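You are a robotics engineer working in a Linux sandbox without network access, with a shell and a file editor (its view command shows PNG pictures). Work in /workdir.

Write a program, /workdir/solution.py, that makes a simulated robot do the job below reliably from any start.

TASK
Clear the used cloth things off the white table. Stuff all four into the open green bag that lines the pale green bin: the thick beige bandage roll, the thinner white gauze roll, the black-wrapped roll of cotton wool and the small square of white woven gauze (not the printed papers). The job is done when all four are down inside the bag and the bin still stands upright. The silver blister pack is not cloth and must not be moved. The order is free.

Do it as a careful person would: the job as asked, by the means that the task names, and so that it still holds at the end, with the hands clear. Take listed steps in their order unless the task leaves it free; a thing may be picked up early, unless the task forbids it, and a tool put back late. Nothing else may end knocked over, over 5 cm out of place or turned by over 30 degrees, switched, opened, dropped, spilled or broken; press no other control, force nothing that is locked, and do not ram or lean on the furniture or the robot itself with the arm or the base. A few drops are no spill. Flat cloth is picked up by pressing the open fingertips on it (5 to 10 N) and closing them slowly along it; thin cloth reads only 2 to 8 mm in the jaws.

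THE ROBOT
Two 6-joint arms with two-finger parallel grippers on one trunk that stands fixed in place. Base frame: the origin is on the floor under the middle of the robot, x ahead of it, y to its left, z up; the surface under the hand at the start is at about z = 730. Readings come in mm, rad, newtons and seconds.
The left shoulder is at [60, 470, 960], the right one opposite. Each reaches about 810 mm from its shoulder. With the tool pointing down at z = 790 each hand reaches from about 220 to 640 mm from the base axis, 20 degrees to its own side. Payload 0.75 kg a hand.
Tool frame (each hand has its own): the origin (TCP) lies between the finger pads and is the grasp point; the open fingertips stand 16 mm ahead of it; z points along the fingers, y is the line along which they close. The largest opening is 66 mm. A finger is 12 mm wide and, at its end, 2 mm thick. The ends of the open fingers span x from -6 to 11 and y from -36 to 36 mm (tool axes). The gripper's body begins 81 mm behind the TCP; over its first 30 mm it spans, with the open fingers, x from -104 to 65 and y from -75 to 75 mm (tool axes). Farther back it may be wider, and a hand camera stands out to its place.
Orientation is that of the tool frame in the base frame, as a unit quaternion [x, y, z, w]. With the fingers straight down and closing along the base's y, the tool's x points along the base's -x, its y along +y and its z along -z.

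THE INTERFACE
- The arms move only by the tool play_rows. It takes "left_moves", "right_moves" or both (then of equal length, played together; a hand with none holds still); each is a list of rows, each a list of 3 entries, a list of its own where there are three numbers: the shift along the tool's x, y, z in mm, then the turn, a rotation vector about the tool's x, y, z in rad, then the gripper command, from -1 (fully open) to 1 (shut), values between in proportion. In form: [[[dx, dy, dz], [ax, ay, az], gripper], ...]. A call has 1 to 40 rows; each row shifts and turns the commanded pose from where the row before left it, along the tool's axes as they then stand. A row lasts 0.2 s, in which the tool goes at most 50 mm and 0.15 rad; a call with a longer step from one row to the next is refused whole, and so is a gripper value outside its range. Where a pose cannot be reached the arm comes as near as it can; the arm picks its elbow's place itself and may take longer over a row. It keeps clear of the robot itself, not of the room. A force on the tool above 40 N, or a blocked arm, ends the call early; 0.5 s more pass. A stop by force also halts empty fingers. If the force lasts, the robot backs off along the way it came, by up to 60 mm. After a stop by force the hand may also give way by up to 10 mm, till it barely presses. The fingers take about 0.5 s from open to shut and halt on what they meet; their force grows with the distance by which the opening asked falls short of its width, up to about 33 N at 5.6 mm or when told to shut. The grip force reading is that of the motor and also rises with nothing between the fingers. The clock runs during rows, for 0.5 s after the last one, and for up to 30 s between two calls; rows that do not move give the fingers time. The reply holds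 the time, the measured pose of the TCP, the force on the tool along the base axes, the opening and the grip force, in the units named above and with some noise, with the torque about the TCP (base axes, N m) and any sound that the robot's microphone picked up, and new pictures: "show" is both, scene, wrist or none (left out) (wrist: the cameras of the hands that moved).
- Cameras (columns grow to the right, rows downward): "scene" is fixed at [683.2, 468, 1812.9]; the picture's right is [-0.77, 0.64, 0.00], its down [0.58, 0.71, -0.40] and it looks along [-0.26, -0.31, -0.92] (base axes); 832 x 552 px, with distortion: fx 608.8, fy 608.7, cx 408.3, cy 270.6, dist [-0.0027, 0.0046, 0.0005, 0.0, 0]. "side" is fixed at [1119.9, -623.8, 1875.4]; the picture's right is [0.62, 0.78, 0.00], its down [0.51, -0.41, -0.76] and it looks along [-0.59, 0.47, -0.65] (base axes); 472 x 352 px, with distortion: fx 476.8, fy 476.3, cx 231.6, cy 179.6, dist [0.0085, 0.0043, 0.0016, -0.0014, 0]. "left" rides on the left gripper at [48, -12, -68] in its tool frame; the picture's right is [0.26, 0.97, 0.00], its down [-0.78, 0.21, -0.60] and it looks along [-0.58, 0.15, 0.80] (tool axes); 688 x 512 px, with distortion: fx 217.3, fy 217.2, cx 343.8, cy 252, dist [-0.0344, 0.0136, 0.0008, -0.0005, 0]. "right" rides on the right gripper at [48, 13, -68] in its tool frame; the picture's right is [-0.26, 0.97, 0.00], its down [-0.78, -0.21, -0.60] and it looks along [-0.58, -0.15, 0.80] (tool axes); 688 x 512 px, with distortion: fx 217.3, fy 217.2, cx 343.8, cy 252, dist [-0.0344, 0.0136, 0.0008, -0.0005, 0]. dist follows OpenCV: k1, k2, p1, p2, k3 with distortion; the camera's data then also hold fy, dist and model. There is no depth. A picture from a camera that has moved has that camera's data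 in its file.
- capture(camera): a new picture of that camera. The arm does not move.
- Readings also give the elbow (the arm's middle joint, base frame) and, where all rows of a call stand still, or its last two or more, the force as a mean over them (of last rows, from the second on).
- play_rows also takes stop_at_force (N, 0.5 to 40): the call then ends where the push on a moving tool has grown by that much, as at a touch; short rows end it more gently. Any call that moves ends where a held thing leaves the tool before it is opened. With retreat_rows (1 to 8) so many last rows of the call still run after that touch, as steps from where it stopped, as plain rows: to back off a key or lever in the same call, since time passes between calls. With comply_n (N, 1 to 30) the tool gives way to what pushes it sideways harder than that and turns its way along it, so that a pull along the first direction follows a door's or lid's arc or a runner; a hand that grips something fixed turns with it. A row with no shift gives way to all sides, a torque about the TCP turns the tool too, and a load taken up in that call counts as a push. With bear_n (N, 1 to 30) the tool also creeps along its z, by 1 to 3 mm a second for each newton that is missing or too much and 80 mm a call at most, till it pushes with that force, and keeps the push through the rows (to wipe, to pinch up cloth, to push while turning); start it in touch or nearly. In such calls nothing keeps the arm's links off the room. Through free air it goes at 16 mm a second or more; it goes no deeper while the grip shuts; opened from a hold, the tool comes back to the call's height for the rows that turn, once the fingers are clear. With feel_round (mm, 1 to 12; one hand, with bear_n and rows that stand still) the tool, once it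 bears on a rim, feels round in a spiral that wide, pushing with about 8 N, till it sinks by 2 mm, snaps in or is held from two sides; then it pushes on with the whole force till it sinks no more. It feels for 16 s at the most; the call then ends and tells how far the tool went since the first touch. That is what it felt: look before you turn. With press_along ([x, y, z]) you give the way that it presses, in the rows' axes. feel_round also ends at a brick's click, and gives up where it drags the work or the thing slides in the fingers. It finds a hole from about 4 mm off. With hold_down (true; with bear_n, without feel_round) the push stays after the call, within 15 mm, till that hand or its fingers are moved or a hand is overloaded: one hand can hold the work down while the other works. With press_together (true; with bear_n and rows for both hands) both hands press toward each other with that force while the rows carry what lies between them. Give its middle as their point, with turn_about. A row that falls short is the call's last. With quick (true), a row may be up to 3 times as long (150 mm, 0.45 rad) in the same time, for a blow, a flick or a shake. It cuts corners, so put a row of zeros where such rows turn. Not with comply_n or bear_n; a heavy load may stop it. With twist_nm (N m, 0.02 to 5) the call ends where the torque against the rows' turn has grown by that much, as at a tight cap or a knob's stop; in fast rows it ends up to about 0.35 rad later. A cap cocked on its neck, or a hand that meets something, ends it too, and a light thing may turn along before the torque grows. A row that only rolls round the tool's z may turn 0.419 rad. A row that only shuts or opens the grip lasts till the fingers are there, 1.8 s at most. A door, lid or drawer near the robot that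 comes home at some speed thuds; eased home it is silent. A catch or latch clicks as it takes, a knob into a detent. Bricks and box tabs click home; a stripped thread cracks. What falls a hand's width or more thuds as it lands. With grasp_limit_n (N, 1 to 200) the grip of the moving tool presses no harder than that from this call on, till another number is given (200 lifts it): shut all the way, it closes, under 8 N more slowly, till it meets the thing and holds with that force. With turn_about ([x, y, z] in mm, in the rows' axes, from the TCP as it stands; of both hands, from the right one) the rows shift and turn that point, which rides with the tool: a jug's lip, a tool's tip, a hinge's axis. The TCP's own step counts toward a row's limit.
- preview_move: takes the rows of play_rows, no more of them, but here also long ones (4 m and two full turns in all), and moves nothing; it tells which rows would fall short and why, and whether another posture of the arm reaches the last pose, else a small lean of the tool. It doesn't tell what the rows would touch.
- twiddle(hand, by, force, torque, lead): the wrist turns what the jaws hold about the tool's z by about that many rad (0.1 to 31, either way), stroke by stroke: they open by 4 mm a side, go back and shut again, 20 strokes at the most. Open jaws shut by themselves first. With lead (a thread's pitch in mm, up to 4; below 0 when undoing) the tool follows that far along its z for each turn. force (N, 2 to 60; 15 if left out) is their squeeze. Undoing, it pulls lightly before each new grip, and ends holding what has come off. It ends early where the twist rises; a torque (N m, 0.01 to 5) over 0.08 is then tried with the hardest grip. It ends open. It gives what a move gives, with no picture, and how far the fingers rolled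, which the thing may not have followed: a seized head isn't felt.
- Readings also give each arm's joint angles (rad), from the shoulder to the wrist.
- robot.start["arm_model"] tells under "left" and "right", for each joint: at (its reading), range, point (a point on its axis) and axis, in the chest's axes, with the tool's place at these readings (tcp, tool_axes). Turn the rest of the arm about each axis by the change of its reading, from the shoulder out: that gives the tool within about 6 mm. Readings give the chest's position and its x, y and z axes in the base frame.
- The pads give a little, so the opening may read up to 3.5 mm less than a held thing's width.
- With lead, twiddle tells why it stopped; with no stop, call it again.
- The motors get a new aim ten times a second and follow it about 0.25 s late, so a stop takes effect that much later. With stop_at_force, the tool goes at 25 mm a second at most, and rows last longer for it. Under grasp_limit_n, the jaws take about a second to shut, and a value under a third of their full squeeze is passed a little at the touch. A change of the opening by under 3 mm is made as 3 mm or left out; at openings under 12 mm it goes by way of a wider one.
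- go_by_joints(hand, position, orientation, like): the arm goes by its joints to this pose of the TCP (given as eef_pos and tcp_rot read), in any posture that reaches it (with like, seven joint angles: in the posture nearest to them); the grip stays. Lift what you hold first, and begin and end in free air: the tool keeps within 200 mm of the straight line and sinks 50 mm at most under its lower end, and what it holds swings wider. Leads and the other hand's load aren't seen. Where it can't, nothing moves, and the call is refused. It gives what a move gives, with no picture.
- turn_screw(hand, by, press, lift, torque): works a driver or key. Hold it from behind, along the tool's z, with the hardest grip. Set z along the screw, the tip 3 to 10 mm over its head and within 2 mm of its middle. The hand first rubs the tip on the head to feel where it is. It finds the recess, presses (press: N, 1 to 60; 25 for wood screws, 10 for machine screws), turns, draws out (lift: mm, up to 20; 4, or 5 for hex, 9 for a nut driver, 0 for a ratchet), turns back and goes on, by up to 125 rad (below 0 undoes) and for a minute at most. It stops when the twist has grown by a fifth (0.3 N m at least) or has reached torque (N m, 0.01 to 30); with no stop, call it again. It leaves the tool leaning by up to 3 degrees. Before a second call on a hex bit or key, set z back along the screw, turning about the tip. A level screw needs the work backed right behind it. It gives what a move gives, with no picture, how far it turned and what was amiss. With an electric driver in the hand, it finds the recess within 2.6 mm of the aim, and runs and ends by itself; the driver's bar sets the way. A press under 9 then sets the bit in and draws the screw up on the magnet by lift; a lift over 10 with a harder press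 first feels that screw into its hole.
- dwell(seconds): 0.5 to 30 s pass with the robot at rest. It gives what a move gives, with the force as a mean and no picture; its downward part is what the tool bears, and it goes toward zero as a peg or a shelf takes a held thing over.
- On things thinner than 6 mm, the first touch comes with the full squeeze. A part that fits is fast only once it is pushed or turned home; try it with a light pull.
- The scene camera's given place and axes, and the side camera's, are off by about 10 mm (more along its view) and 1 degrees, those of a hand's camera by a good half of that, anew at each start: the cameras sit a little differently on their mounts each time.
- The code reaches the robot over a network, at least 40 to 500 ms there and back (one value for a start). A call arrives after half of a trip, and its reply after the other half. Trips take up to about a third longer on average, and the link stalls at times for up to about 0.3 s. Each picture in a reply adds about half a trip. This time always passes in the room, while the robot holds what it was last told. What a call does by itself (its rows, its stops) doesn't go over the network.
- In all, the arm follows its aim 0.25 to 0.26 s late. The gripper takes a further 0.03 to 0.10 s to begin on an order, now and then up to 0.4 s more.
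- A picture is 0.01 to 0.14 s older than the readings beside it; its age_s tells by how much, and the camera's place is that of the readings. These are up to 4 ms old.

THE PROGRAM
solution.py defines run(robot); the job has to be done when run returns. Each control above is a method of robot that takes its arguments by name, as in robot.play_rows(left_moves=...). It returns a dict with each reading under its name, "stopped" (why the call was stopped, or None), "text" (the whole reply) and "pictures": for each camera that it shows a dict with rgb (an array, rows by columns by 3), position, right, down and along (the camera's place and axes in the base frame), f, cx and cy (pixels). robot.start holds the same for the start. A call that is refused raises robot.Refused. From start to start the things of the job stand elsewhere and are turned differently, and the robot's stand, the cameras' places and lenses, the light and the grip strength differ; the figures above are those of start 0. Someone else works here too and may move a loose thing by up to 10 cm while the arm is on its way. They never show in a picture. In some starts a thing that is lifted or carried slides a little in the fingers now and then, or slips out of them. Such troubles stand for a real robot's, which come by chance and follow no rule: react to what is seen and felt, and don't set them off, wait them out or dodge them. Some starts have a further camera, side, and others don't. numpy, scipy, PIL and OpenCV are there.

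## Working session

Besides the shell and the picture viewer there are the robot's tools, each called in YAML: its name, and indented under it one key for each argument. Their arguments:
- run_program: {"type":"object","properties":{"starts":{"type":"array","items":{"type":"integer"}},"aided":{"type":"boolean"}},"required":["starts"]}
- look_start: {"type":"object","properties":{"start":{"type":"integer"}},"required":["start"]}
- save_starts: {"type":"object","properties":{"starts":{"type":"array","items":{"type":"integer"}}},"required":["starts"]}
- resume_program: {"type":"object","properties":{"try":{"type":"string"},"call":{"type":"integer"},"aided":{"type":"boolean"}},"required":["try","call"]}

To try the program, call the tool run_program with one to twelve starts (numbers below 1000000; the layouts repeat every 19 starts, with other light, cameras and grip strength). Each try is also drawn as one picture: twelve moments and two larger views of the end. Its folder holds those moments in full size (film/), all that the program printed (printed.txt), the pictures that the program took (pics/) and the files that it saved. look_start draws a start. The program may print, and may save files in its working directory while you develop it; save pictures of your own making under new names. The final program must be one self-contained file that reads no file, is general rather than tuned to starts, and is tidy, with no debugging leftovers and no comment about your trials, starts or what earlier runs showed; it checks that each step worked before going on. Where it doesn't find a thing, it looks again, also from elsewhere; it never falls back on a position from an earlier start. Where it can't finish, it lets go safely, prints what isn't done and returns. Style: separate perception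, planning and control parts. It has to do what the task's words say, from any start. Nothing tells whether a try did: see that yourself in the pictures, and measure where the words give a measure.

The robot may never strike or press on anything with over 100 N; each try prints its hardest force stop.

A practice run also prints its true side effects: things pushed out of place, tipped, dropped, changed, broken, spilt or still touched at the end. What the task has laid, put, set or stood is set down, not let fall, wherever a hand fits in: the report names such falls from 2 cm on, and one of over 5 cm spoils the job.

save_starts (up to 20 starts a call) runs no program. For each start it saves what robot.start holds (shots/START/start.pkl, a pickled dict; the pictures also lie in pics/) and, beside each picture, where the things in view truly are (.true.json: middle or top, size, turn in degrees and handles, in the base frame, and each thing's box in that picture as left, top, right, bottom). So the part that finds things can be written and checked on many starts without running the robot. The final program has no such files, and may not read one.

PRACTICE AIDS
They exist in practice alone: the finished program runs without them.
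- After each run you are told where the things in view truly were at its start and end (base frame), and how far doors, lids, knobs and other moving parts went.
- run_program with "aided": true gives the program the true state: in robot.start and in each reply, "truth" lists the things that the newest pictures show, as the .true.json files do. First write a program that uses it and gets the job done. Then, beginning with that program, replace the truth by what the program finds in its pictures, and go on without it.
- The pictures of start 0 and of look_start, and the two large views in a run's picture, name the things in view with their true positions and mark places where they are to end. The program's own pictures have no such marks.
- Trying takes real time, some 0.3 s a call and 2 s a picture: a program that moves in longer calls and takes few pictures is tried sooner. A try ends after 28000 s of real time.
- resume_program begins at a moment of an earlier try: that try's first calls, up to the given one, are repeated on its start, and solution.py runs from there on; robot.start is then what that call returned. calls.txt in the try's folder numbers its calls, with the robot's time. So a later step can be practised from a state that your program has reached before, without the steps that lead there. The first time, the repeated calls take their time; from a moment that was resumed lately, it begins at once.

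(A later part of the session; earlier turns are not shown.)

View /workdir/v/a.png

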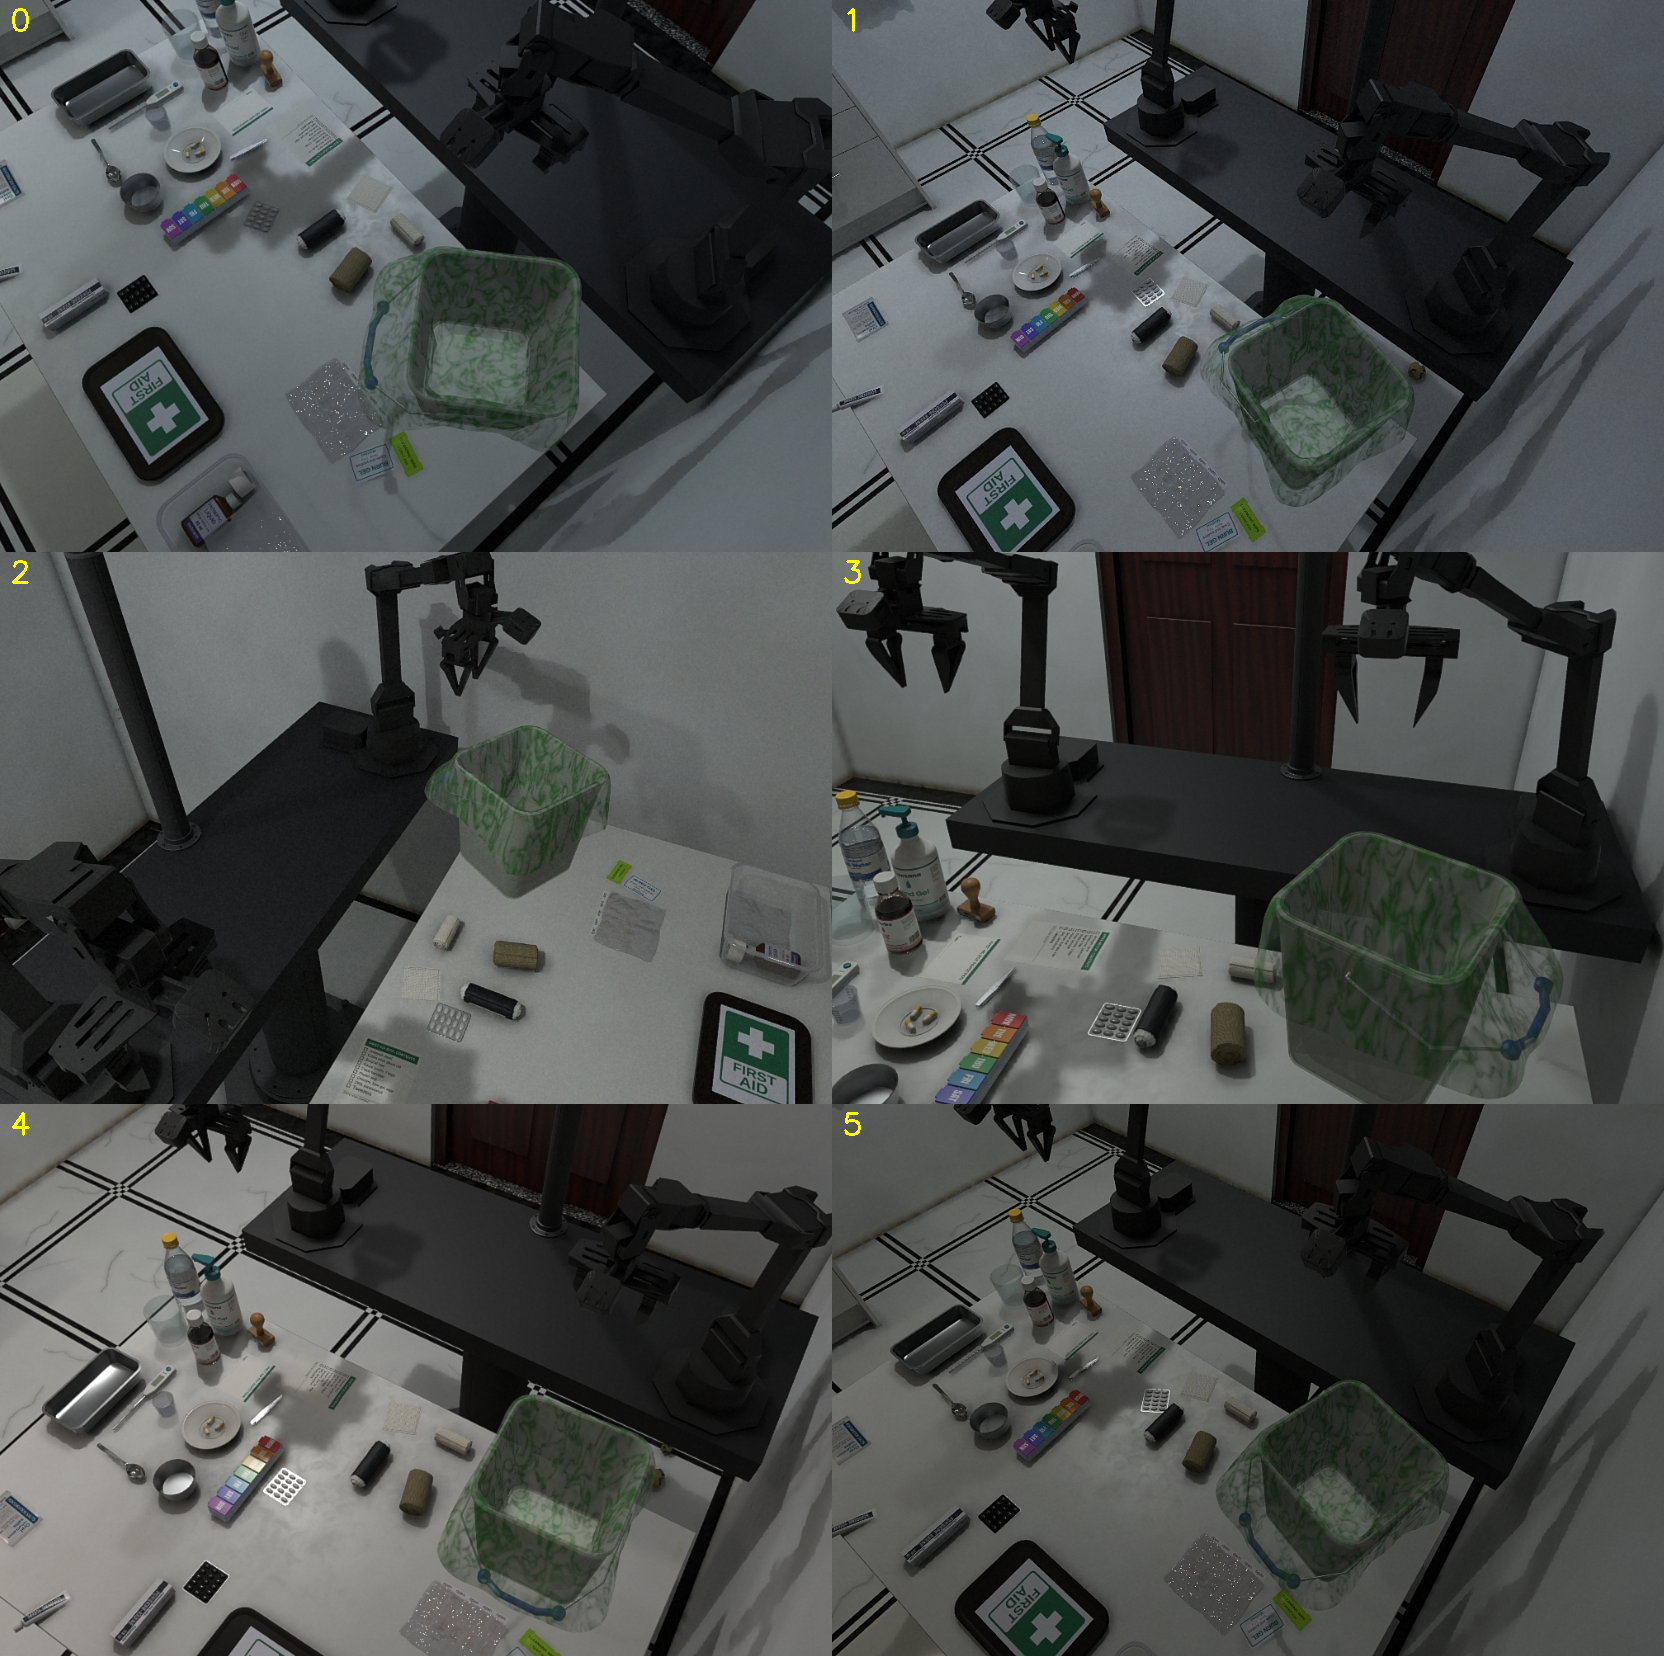

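View /workdir/v/b.png

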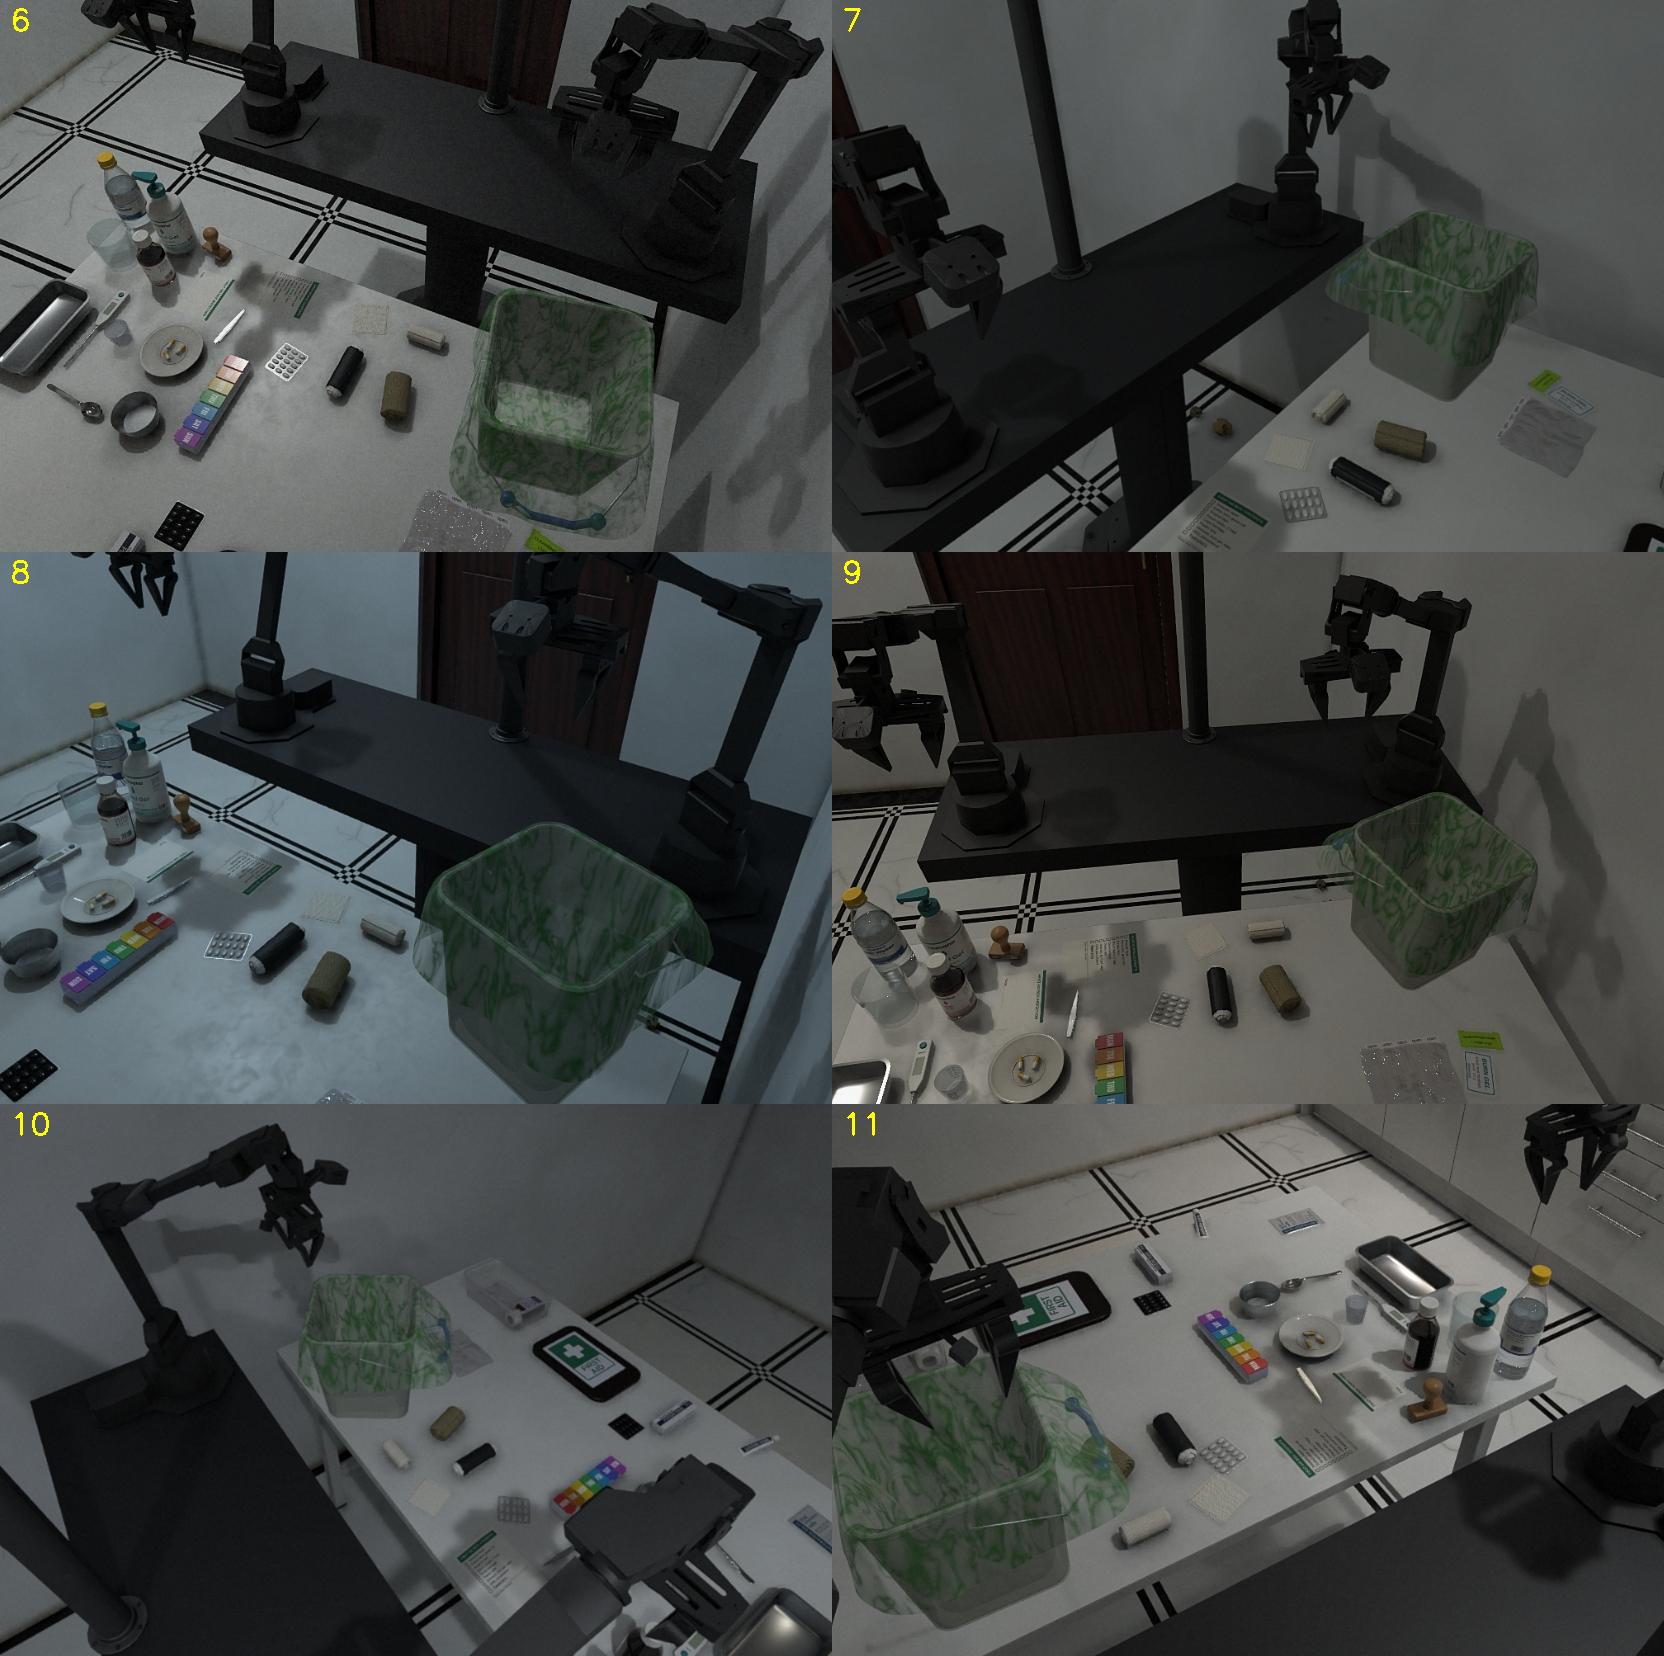

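View /workdir/v/c.png

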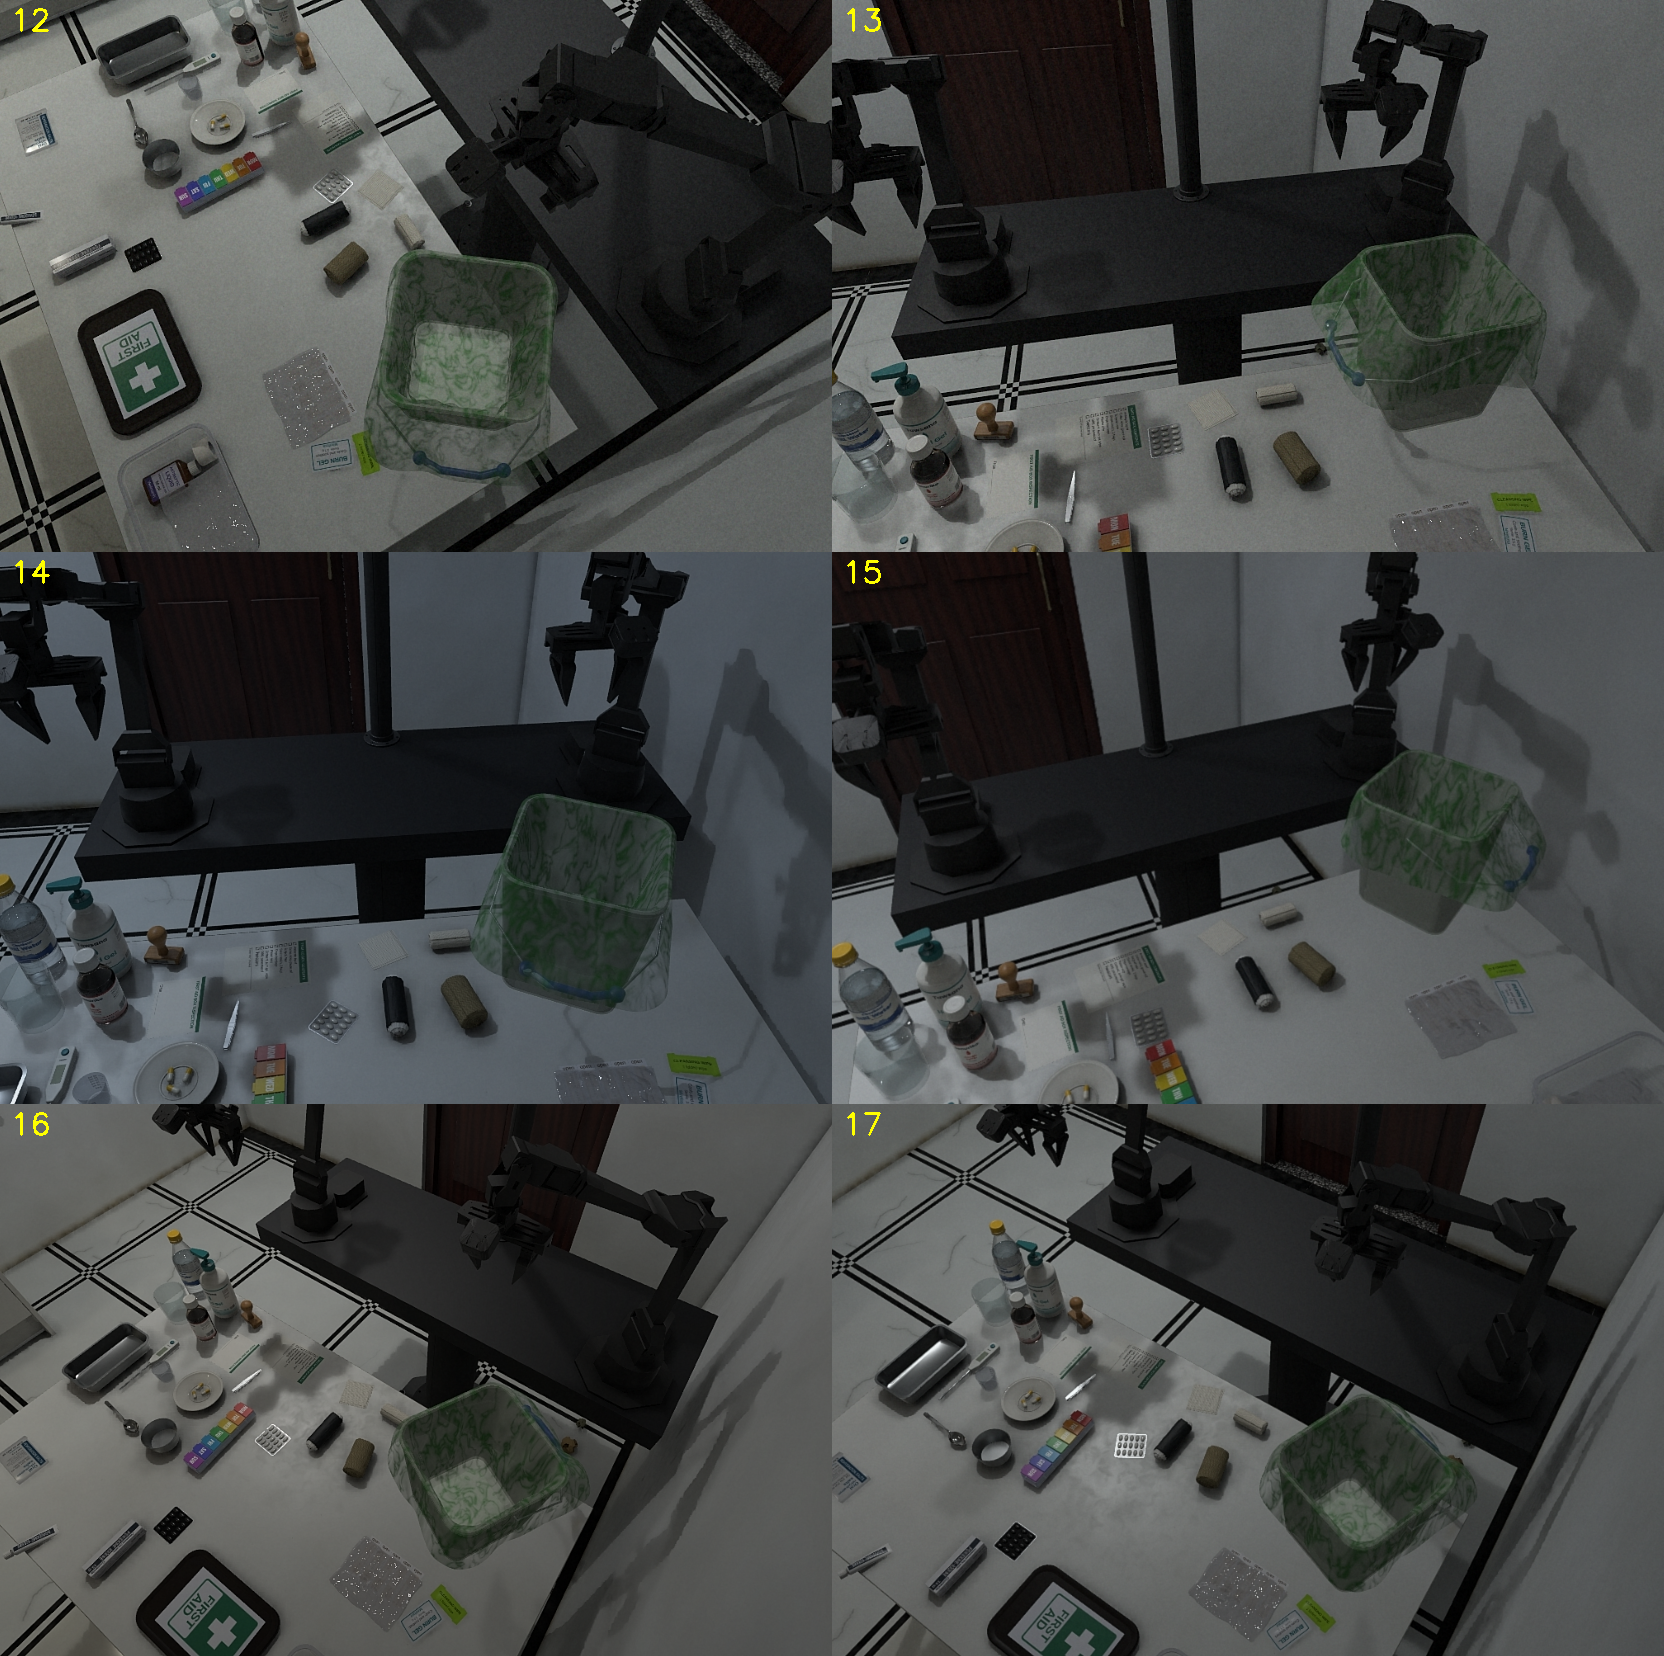

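```bash
cd /workdir; cat > util.py <<'E'
import pickle,json,glob,os,cv2,numpy as np
def load(s): return pickle.load(open(f'/workdir/shots/{s}/start.pkl','rb'))
def truth(s,cam='*'):
    T={}
    for f in glob.glob(f'/workdir/shots/{s}/pics/000_{cam}.true.json'):
        for t in json.load(open(f))['things']: T[t['name']]=t
    return T
def proj(p,X):
    X=np.asarray(X,float)
    R=np.array([p['right'],p['down'],p['along']]);c=(X-p['position'])@R.T
    x=c[...,0]/c[...,2];y=c[...,1]/c[...,2];k1,k2,p1,p2,k3=p['dist'];r2=x*x+y*y
    g=1+k1*r2+k2*r2*r2+k3*r2**3
    return np.stack([p['f']*(x*g+2*p1*x*y+p2*(r2+2*x*x))+p['cx'],p['fy']*(y*g+p1*(r2+2*y*y)+2*p2*x*y)+p['cy']],-1)
def ortho(p,x0,x1,y0,y1,res=1.,z=730):
    xs=np.arange(x0,x1,res);ys=np.arange(y0,y1,res)
    X=np.stack(list(np.meshgrid(xs,ys,indexing='ij'))+[np.full((len(xs),len(ys)),z)],-1)
    uv=proj(p,X).astype(np.float32)
    return cv2.remap(p['rgb'],uv[...,0],uv[...,1],cv2.INTER_CUBIC)
E
python3 - <<'E'
from util import *
for s in range(19):
    d=load(s);o=[]
    for c in ['scene','side','left','right']:
        T=truth(s,c);p=d['pictures'][c];e=[]
        for n in ['blister pack','gauze swab','cotton wool roll','inspection card']:
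            if n in T and 'box' in T[n]:
                b=T[n]['box'];e.append(np.array([b[0]+b[2],b[1]+b[3]])/2-proj(p,T[n]['centre']))
        o.append(f"{c} f={p['f']:.0f} {np.round(np.degrees(np.mean(e,0)/p['f']),1) if e else None}")
    print(s,*o,d['pictures']['side']['position'])
rows=[]
for s in [0,3,8,11]:
    d=load(s);T=truth(s);r=[]
    for c in ['scene','side','left','right']:
        im=ortho(d['pictures'][c],250,650,-220,200)[:,:,::-1].copy()
        im=np.clip(im*(170/np.percentile(im,80)),0,255).astype(np.uint8)
        q=np.array(T['gauze swab']['corners'])
        cv2.polylines(im,[np.int32(np.c_[q[:,1]+220,q[:,0]-250])],True,(0,0,255),1)
        r.append(im)
    rows.append(np.hstack(r))
cv2.imwrite('v/a.png',np.vstack(rows))
E
```

```text
0 scene f=609 [-0.2  0.6] side f=477 [0.  0.3] left f=217 [-1.1  2.8] right f=217 [-4.4  1.9] [1119.9 -623.8 1875.4]
1 scene f=488 [0.5 0.7] side f=387 [ 0.5 -0.1] left f=217 [ 2.2 -3.1] right f=217 [10.  -5.3] [ 663.3 -562.5 1753.2]
2 scene f=606 [-0.7 -0.1] side f=399 [0.3 0.3] left f=217 [0.8 1.3] right f=217 [-1.  -2.2] [-144.   519.4 1691.5]
3 scene f=683 [-0.4  0.1] side f=390 [ 1.  -0.4] left f=217 [-0.8  2.8] right f=217 [4.3 1.1] [ 852.  -661.1 1471.2]
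4 scene f=750 [ 0.7 -0.6] side f=345 [ 0.3 -0.8] left f=217 [-1.6  0.6] right f=217 [-3.3  2.3] [ 983.3 -138.3 1739.4]
5 scene f=535 [-0.3 -0.6] side f=335 [-0.3 -0.3] left f=217 [1.1 0.8] right f=217 [-2.6 -0.3] [ 933.4 -294.8 1722.2]
6 scene f=588 [-0.3  0.3] side f=383 [-0.6  0.6] left f=217 [-2.9 -2.8] right f=217 [-0.7 -3.5] [ 217.1 -611.  1744.6]
7 scene f=624 [0.9 1.2] side f=379 [ 0.7 -0.2] left f=217 [-6.7 -2.4] right f=217 [-5. -1.] [1185.1  153.7 1530. ]
8 scene f=666 [-1.  -0.5] side f=337 [-0.   0.4] left f=217 [-1.5  0.1] right f=217 [ 0.1 -3. ] [1041.9 -341.8 1595.1]
9 scene f=584 [-0.   0.3] side f=361 [-0.1  1.3] left f=217 [-3.8 -3.4] right f=217 [-1.9  0.7] [ 541.4 -687.3 1669.7]
10 scene f=555 [ 1.5 -0.1] side f=370 [0.3 0. ] left f=217 [-4.  -9.8] right f=217 [-2.7  0.2] [1163.3  140.1 1504.9]
11 scene f=750 [0.2 0.5] side f=336 [0.1 0.3] left f=217 [3.5 1.1] right f=217 [ 4.6 -2.3] [ 813.   371.4 1760.7]
12 scene f=611 [0.8 0.6] side f=403 [-0.5  0. ] left f=217 [1.3 2.8] right f=217 [ 7.6 -0.3] [ 847.5 -526.2 1686.6]
13 scene f=601 [-1.2  0.7] side f=478 [-0.4  0.2] left f=217 [4.2 2.8] right f=217 [-3.3  1.6] [ 1128.6 -1130.2  2000.8]
14 scene f=613 [-0.1  0.3] side f=375 [ 0.4 -0.6] left f=217 [ 0.2 -4.1] right f=217 [-3.4 -7. ] [ 599.1 -740.6 1579.4]
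15 scene f=579 [ 0.1 -0.3] side f=330 [-0.1  0.4] left f=217 [ 2.8 -2.5] right f=217 [-4.6  1.2] [ 646.5 -720.4 1587.6]
16 scene f=498 [-0.2 -0.3] side f=368 [-0.3  0.6] left f=217 [-0.8 -6.6] right f=217 [ 1.  -2.4] [ 860.1 -456.4 1759. ]
17 scene f=730 [ 0.2 -0.3] side f=365 [ 0.6 -0.2] left f=217 [-4.9 -4.7] right f=217 [-3.2 -1.2] [1196.4  233.1 1537.8]
18 scene f=612 [-0.1  0.7] side f=356 [-0.3  0.6] left f=217 [0.8 1.2] right f=217 [ 13.  -10.3] [ 977.4 -378.8 1641.6]
```

View /workdir/v/a.png

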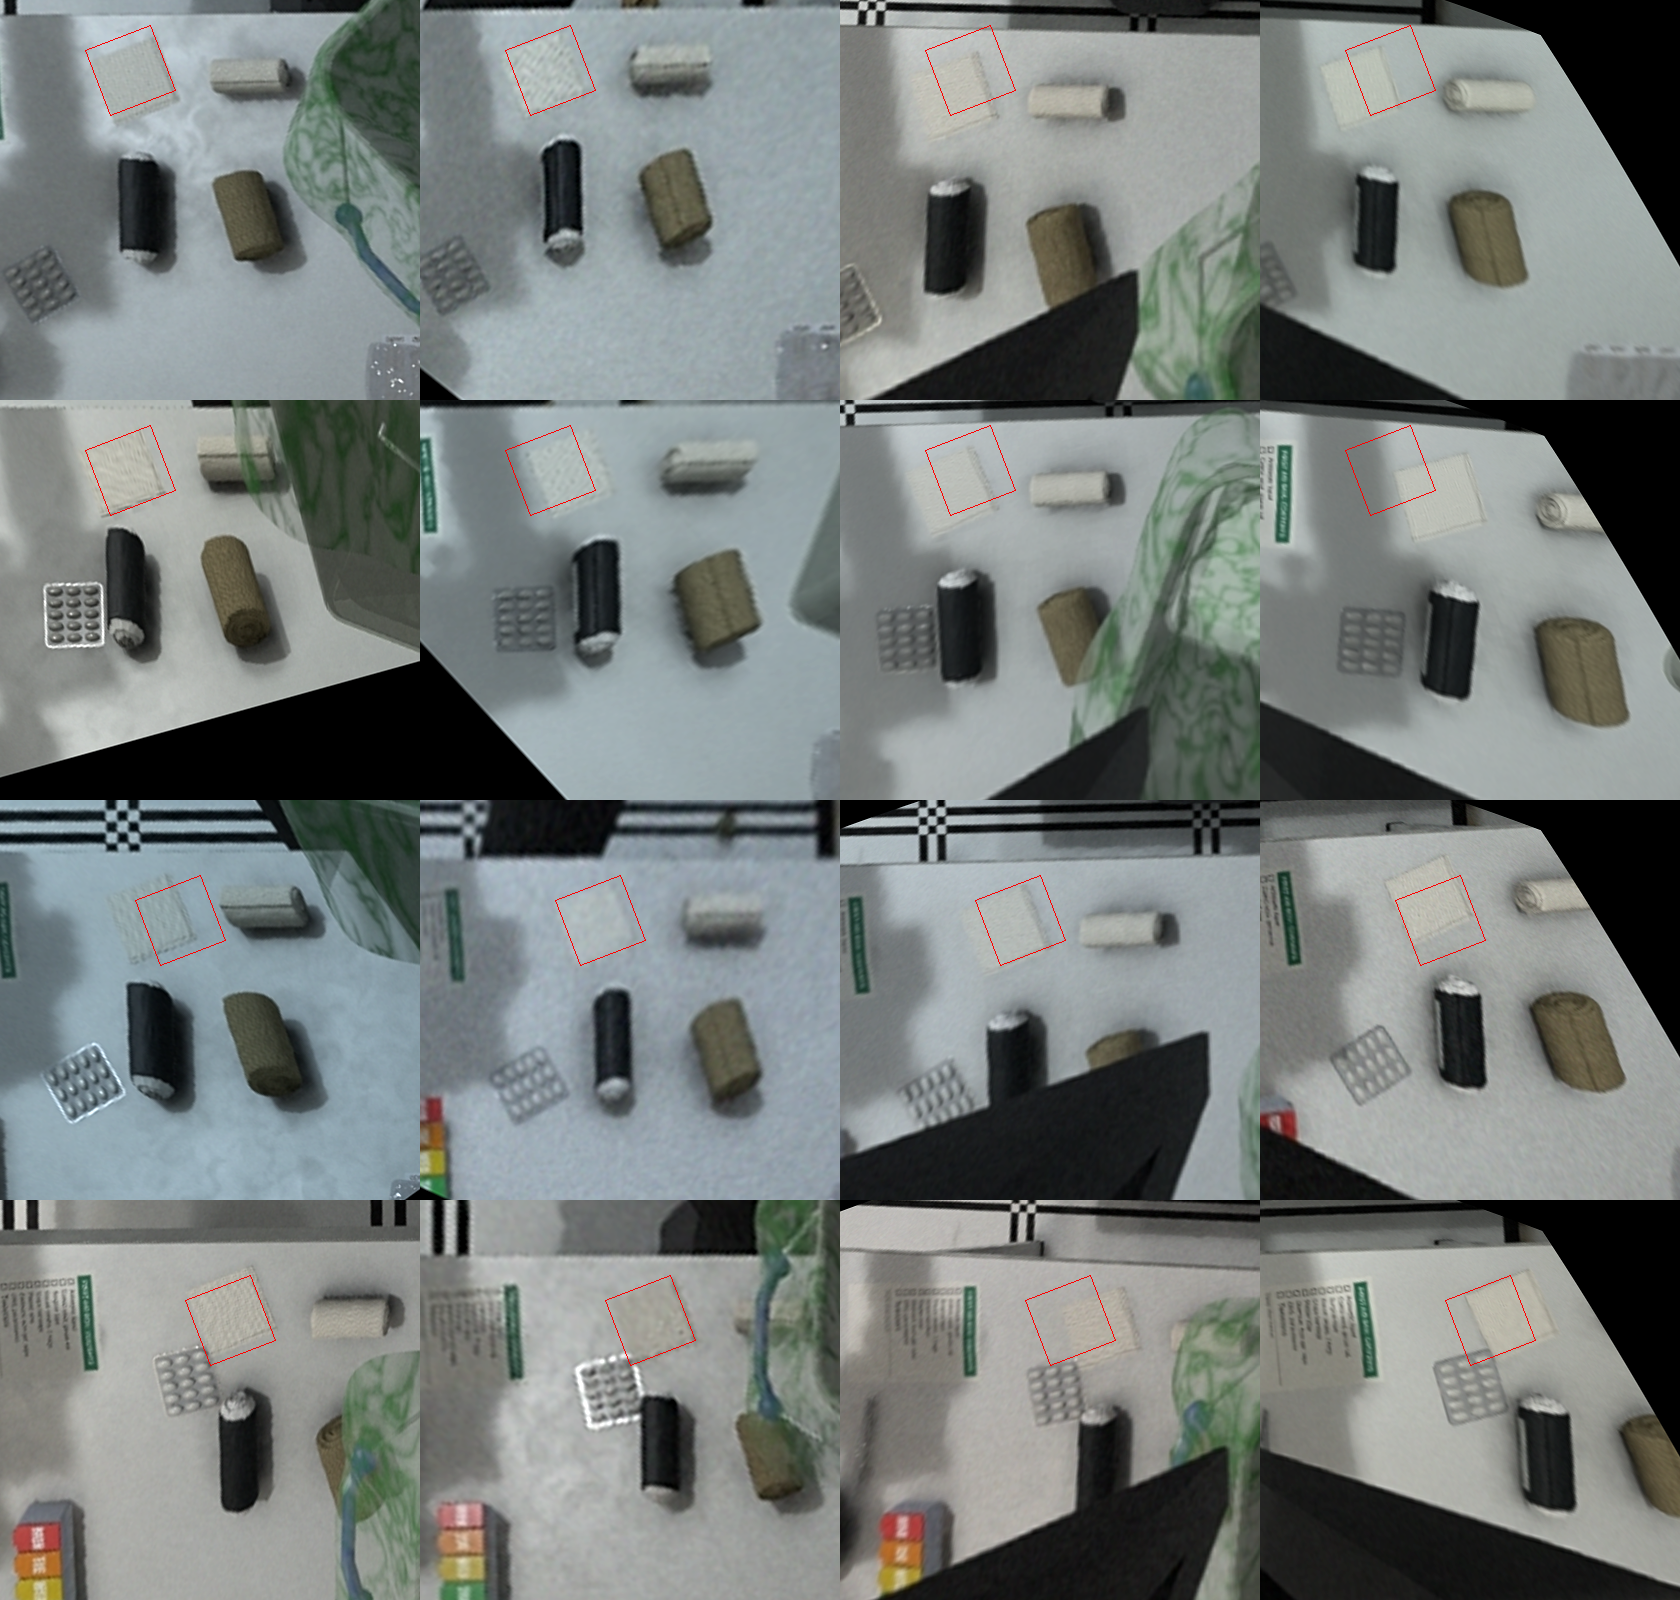

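```bash
cd /workdir; cat > kin.py <<'E'
import numpy as np, pickle, time
from scipy.spatial.transform import Rotation as Rot
def Rz(a): c,s=np.cos(a),np.sin(a); return np.array([[c,-s,0],[s,c,0],[0,0,1.]])
def Ry(a): c,s=np.cos(a),np.sin(a); return np.array([[c,0,s],[0,1,0],[-s,0,c]])
def Rx(a): c,s=np.cos(a),np.sin(a); return np.array([[1,0,0],[0,c,-s],[0,s,c]])
SH={'left':np.array([60,470,960.]),'right':np.array([60,-470,960.])}
def geo(hand,j):
    s=-1 if hand=='left' else 1
    return np.array([s*j[0],j[1],j[3],s*j[4],j[5],s*j[6]])
def fk(hand,q):
    A=Rz(q[0])@Ry(q[1]); el=SH[hand]+A@[59.55,0,300]
    B=A@Ry(q[2]); w=el+B@[0,0,300]
    R=B@Rz(q[3])@Ry(q[4])@Rz(q[5])
    return w+R@[0,0,199.7],R
def pose(r,h): return np.array(r[h+'_eef_pos']),Rot.from_quat(r[h+'_tcp_rot']).as_matrix()
def down(yaw=0,lean=0,roll=0):
    return Rz(np.radians(yaw))@Ry(np.pi-np.radians(lean))@Rz(np.radians(roll))
def rows_to(p0,R0,p1,R1,g,step=30,turn=.12,hold=0):
    rv=Rot.from_matrix(R0.T@R1).as_rotvec()
    n=int(max(1,np.ceil(np.linalg.norm(p1-p0)/step),np.ceil(np.linalg.norm(rv)/turn)))
    rows=[];R=R0
    for i in range(n):
        rows.append([(R.T@(p1-p0)/n).tolist(),(rv/n).tolist(),g]);R=R@Rot.from_rotvec(rv/n).as_matrix()
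    return rows+[[[0,0,0],[0,0,0],g]]*hold
E
cat kin.py > solution.py; cat >> solution.py <<'E'
def run(robot):
    log=[]
    r=robot.start
    cmd={h:pose(r,h) for h in ('left','right')}
    def rep(h,r,tag):
        p,R=pose(r,h)
        print(tag,h,'t',r['clock'],'pos',p,'err',np.round(p-cmd[h][0],1),np.round(np.degrees(Rot.from_matrix(R@cmd[h][1].T).as_rotvec()),1),'F',r[h+'_ft_force'],'fk',np.round(fk(h,geo(h,r[h+'_joint angles']))[0]-p,1),r['stopped'])
    def go(h,p,R,g=-1,show='wrist',**k):
        p=np.array(p,float)
        r=robot.play_rows(**{h+'_moves':rows_to(*cmd[h],p,R,g,hold=2)},show=show,**k)
        cmd[h]=(p,R);rep(h,r,'go');log.append((h,r));return r
    for i in range(3):
        r=robot.play_rows(right_moves=[[[0,0,0],[0,0,0],-1]]*2);rep('right',r,'zero')
    print(r['text'])
    go('right',[350,-200,1100],down(45))
    go('right',[400,-100,1000],down(45))
    go('right',[400,-100,900],down(45),show='both')
    for i in range(3):
        r=robot.play_rows(right_moves=[[[0,0,0],[0,0,0],-1]]*2);rep('right',r,'zero')
    go('right',[400,-100,900],down(45,0,60))
    go('right',[400,-100,900],down(45,0,-60))
    go('right',[400,-100,900],down(45,30,0))
    go('right',[480,-40,850],down(45,35,0),show='both')
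    go('right',[370,-40,830],down(45,0,0))
    go('right',[370,-40,830],down(45,0,0),g=0.5)
    go('right',[350,-200,1100],down(45))
    go('right',[300,-470,1158],down(0))
    go('left',[420,100,1100],down(-45))
    go('left',[400,0,1000],down(-45,15),show='both')
    go('left',[400,-30,900],down(-55,25),show='both')
    go('left',[420,100,1100],down(-45))
    r=go('left',[424,342,1100],down(-20),show='both')
    print(r['text']); print([k for k in r])
    print(robot.capture(camera='side').keys())
    pickle.dump(log,open('log.pkl','wb'))
E
```

```text
(no output)
```

run_program:
  starts: [2]
  aided: true

```text
start 2: the program ran to its end; ended at 47 s after 23 calls; force stops 0; side effects: none; picture: runs/002_start2/film.png
truly, at the start (base frame, mm): blister pack middle [447.0, -91.0, 732.0], turned -178.0 degrees; crepe bandage middle [509.0, 80.0, 750.0]; waste bin middle [424.0, 342.0, 861.0], turned 150.0 degrees; gauze bandage middle [370.0, 80.0, 745.0]; cotton wool roll middle [500.0, -29.0, 747.0]; gauze swab middle [370.0, -40.0, 731.0], its own corners [[350.0, -85.0, 731.0], [415.0, -60.0, 731.0], [390.0, 5.0, 731.0], [325.0, -20.0, 731.0]], 100% lying open; hand gel pump bottle pump middle [362.0, -525.0, 928.0], slid to -0.0 (shut 0.0, open 13.0); lid middle [360.0, -620.0, 940.0], turned 100.0 degrees; bin handle middle [281.0, 411.0, 891.0], turned to -0.0 degrees (shut 0.0, open 220.0); bin liner middle [422.0, 343.0, 875.0]; lid middle [455.0, -490.0, 859.0], turned 80.0 degrees; hand gel pump bottle middle [360.0, -515.0, 818.0], turned 100.0 degrees; water bottle middle [360.0, -620.0, 836.0], turned 100.0 degrees; medicine bottle middle [455.0, -490.0, 798.0], turned 80.0 degrees; rubber stamp middle [350.0, -425.0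, 769.0], turned 80.0 degrees; tumbler middle [450.0, -600.0, 776.0], turned 0.0 degrees
truly, at the end (base frame, mm): blister pack middle [447.0, -91.0, 732.0], turned -178.0 degrees; crepe bandage middle [509.0, 80.0, 750.0]; waste bin middle [424.0, 342.0, 861.0], turned 150.0 degrees; gauze bandage middle [370.0, 80.0, 745.0]; cotton wool roll middle [500.0, -29.0, 747.0]; gauze swab middle [370.0, -40.0, 731.0], its own corners [[350.0, -85.0, 731.0], [415.0, -60.0, 731.0], [390.0, 5.0, 731.0], [325.0, -20.0, 731.0]], 100% lying open; bin liner middle [422.0, 343.0, 875.0]; hand gel pump bottle pump middle [362.0, -525.0, 928.0], slid to -0.0 (shut 0.0, open 13.0); bin handle middle [281.0, 411.0, 891.0], turned to -0.0 degrees (shut 0.0, open 220.0); lid middle [360.0, -620.0, 940.0], turned 100.0 degrees; lid middle [455.0, -490.0, 859.0], turned 80.0 degrees; hand gel pump bottle middle [360.0, -515.0, 818.0], turned 100.0 degrees; water bottle middle [360.0, -620.0, 836.0], turned 100.0 degrees; medicine bottle middle [455.0, -490.0, 798.0], turned 80.0 degrees; rubber stamp middle [350.0, -425.0, 769.0], turned 80.0 degrees; tumbler middle [450.0, -600.0, 776.0], turned 0.0 degrees
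truly, parts that move: hand gel pump bottle pump slides from 0 (shut) to 13 (open) mm: -0 at the start, -0 to -0 on the way, -0 at the end; bin handle turns from 0 (shut) to 220 (open) degrees: -0 at the start, -0 to -0 on the way, -0 at the end; tweezer arm turns from 0 (shut) to 2 (open) degrees: -0 at the start, -0 to -0 on the way, -0 at the end; Monday lid turns from 0 (shut) to 125 (open) degrees: -0 at the start, -0 to -0 on the way, -0 at the end; Tuesday lid turns from 0 (shut) to 125 (open) degrees: -0 at the start, -0 to -0 on the way, -0 at the end; Wednesday lid turns from 0 (shut) to 125 (open) degrees: -0 at the start, -0 to -0 on the way, -0 at the end; Thursday lid turns from 0 (shut) to 125 (open) degrees: -0 at the start, -0 to -0 on the way, -0 at the end; Friday lid turns from 0 (shut) to 125 (open) degrees: -0 at the start, -0 to -0 on the way, -0 at the end
 fk [ 0.2 -1.  -0.3] None
go right t 27.2 pos [373.  -44.  826.5] err [ 3.  -4.  -3.5] [-0.7 -0.2  0. ] F [-12.3, -17.9, 1.5] fk [0.1 0.5 1. ] None
go right t 28.8 pos [372.5 -43.7 826.5] err [ 2.5 -3.7 -3.5] [-0.7 -0.2  0. ] F [-4.3, -9.6, 2.5] fk [0.2 0.5 1. ] None
go right t 32.0 pos [ 351.  -197.4 1084.6] err [  1.    2.6 -15.4] [-2.   1.3  0.2] F [-0.9, 1.2, -8.1] fk [-0.1 -0.5  0.4] None
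go right t 35.0 pos [ 302.6 -468.8 1153.2] err [ 2.6  1.2 -4.8] [-0.   0.8  0.3] F [5.1, 1.2, -0.2] fk [-0.1  0.   0.5] None
go left t 37.5 pos [ 411.6  118.8 1106.2] err [-8.4 18.8  6.2] [ 0.2 -0.1  4. ] F [-0.7, 2.6, 2.9] fk [0.5 0.5 0.1] None
go left t 39.6 pos [397.8  16.3 996.7] err [-2.2 16.3 -3.3] [1.2 0.5 3.7] F [11.3, -15.0, 7.1] fk [0.3 0.3 0.7] None
go left t 41.5 pos [400.1 -13.5 905.7] err [ 0.1 16.5  5.7] [ 0.3 -0.2  4.1] F [2.2, -4.9, 5.4] fk [-0.2 -0.3  0. ] None
go left t 44.1 pos [ 408.6  115.8 1105.2] err [-11.4  15.8   5.2] [ 0.1 -0.1  3.7] F [-11.8, 11.2, -7.2] fk [0.5 0.3 0.4] None
go left t 47.0 pos [ 399.5  358.3 1098.8] err [-24.5  16.3  -1.2] [0.3 1.1 3.9] F [15.0, -6.0, 8.4] fk [ 0.1 -0.5  0.3] None
clock: 47.0
left_eef_pos: [399.5, 358.3, 1098.8]
left_tcp_rot: [0.14, 0.99, 0.001, -0.01]
left_ft_force: [15.0, -6.0, 8.4]
left_mean force: [15.07, -5.59, 7.71]
left_wrist_torque: [0.08, 0.43, 0.05]
left_opening: 66.1
left_grasp_force: 0.1
left_joint angles: [0.318, 0.016, 0.0, 1.422, 0.002, 1.724, 0.035]
left_elbow: [121.0, 449.9, 1258.9]
right_eef_pos: [302.5, -469.0, 1153.3]
right_tcp_rot: [-0.003, 1.0, -0.001, -0.007]
right_ft_force: [5.7, 1.1, -0.9]
right_mean force: [5.82, 1.27, -0.96]
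right_wrist_torque: [0.09, -0.33, -0.01]
right_opening: 65.7
right_grasp_force: 0.0
right_joint angles: [0.005, -0.33, 0.0, 1.595, -0.002, 1.89, 0.0]
right_elbow: [19.0, -470.0, 1263.2]
left joints allow a turn about the tool's z of: [2.967, -2.967]
chest position: [0.0, 0.1, 960.1]
chest axes: [[1.0, 0.0, 0.0], [0.0, 1.0, 0.0], [0.0, 0.0, 1.0]]
['stopped', 'text', 'clock', 'left_eef_pos', 'left_tcp_rot', 'left_ft_force', 'left_mean force', 'left_wrist_torque', 'left_opening', 'left_grasp_force', 'left_joint angles', 'left_elbow', 'right_eef_pos', 'right_tcp_rot', 'right_ft_force', 'right_mean force', 'right_wrist_torque', 'right_opening', 'right_grasp_force', 'right_joint angles', 'right_elbow', "left joints allow a turn about the tool's z of", 'chest position', 'chest axes', 'truth', 'pictures']
dict_keys(['stopped', 'text', 'taken', 'truth', 'pictures'])
```

```bash
cd /workdir; ls runs/002_start2 runs/002_start2/pics; grep -E "^(go|zero)" runs/002_start2/printed.txt | head -16; head -5 runs/002_start2/calls.txt
```

```text
runs/002_start2:
calls.txt
film
film.png
log.pkl
pics
printed.txt
solution.py

runs/002_start2/pics:
000_left.json
000_left.png
000_right.json
000_right.png
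000_scene.json
000_scene.png
000_side.json
000_side.png
004_right.json
004_right.png
006_right.json
006_right.png
007_right.json
007_right.png
007_scene.json
007_scene.png
011_right.json
011_right.png
013_right.json
013_right.png
014_right.json
014_right.png
016_right.json
016_right.png
016_scene.json
016_scene.png
017_right.json
017_right.png
018_right.json
018_right.png
019_right.json
019_right.png
021_right.json
021_right.png
022_left.json
022_left.png
024_left.json
024_left.png
024_scene.json
024_scene.png
025_left.json
025_left.png
025_scene.json
025_scene.png
026_left.json
026_left.png
027_left.json
027_left.png
027_scene.json
027_scene.png
028_side.json
028_side.png
zero right t 1.0 pos [ 300.  -469.4 1157.9] err [ 0.  -0.1  0. ] [-0.1 -0.   0.1] F [-3.3, -1.9, -2.4] fk [-0.2 -0.1 -0.2] None
zero right t 2.0 pos [ 300.  -469.4 1157.9] err [ 0.  -0.1  0. ] [-0.1 -0.   0.1] F [-2.2, -2.2, -1.5] fk [-0.2 -0.1 -0.2] None
zero right t 2.9 pos [ 300.  -469.4 1157.9] err [ 0.  -0.1  0. ] [-0.1 -0.   0.1] F [-2.0, -1.4, -1.4] fk [-0.2 -0.1 -0.2] None
go right t 5.9 pos [ 348.6 -202.7 1097.3] err [-1.4 -2.7 -2.7] [-0.6  0.1 -0.3] F [-10.9, -10.2, -7.4] fk [-0.2  0.  -0.2] None
go right t 7.9 pos [ 399.8 -103.5  995.8] err [-0.2 -3.5 -4.2] [-0.9  0.3  0.2] F [-13.3, -16.1, -4.9] fk [0.2 0.2 0.3] None
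go right t 9.7 pos [ 401.5 -101.9  901.1] err [ 1.5 -1.9  1.1] [-0.2 -0.3  0. ] F [1.7, 2.5, 5.9] fk [-0.   0.3  0.6] None
zero right t 10.8 pos [ 401.5 -101.9  901.1] err [ 1.5 -1.9  1.1] [-0.2 -0.3  0. ] F [2.2, 2.1, 6.5] fk [-0.2  0.1  0.3] None
zero right t 11.8 pos [ 401.5 -101.9  901.1] err [ 1.5 -1.9  1.1] [-0.2 -0.3  0. ] F [3.0, 2.9, 6.6] fk [-0.2  0.1  0.3] None
zero right t 12.7 pos [ 401.5 -101.9  901.1] err [ 1.5 -1.9  1.1] [-0.2 -0.3  0. ] F [3.4, 1.8, 5.4] fk [-0.2  0.1  0.3] None
go right t 15.5 pos [ 400.7 -102.3  897.2] err [ 0.7 -2.3 -2.8] [-0.8 -0.  -0.1] F [0.1, -0.2, 2.9] fk [0.  0.  0.6] None
go right t 20.1 pos [ 401.7 -102.   896.7] err [ 1.7 -2.  -3.3] [-0.7 -0.2 -0.2] F [3.7, 3.0, 4.0] fk [ 0.  -0.   0.5] None
go right t 23.1 pos [ 400.6 -103.3  883.6] err [  0.6  -3.3 -16.4] [-1.6  0.9 -0. ] F [12.2, 11.6, -3.1] fk [ 0.3 -0.   0.7] None
go right t 24.9 pos [478.7 -42.3 843.8] err [-1.3 -2.3 -6.2] [-0.9  0.2  0.1] F [-12.4, -11.0, 3.2] fk [ 0.2 -1.  -0.3] None
go right t 27.2 pos [373.  -44.  826.5] err [ 3.  -4.  -3.5] [-0.7 -0.2  0. ] F [-12.3, -17.9, 1.5] fk [0.1 0.5 1. ] None
go right t 28.8 pos [372.5 -43.7 826.5] err [ 2.5 -3.7 -3.5] [-0.7 -0.2  0. ] F [-4.3, -9.6, 2.5] fk [0.2 0.5 1. ] None
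go right t 32.0 pos [ 351.  -197.4 1084.6] err [  1.    2.6 -15.4] [-2.   1.3  0.2] F [-0.9, 1.2, -8.1] fk [-0.1 -0.5  0.4] None
1 1.0 s play_rows
2 2.0 s play_rows
3 2.9 s play_rows
4 5.9 s play_rows
5 7.9 s play_rows
```

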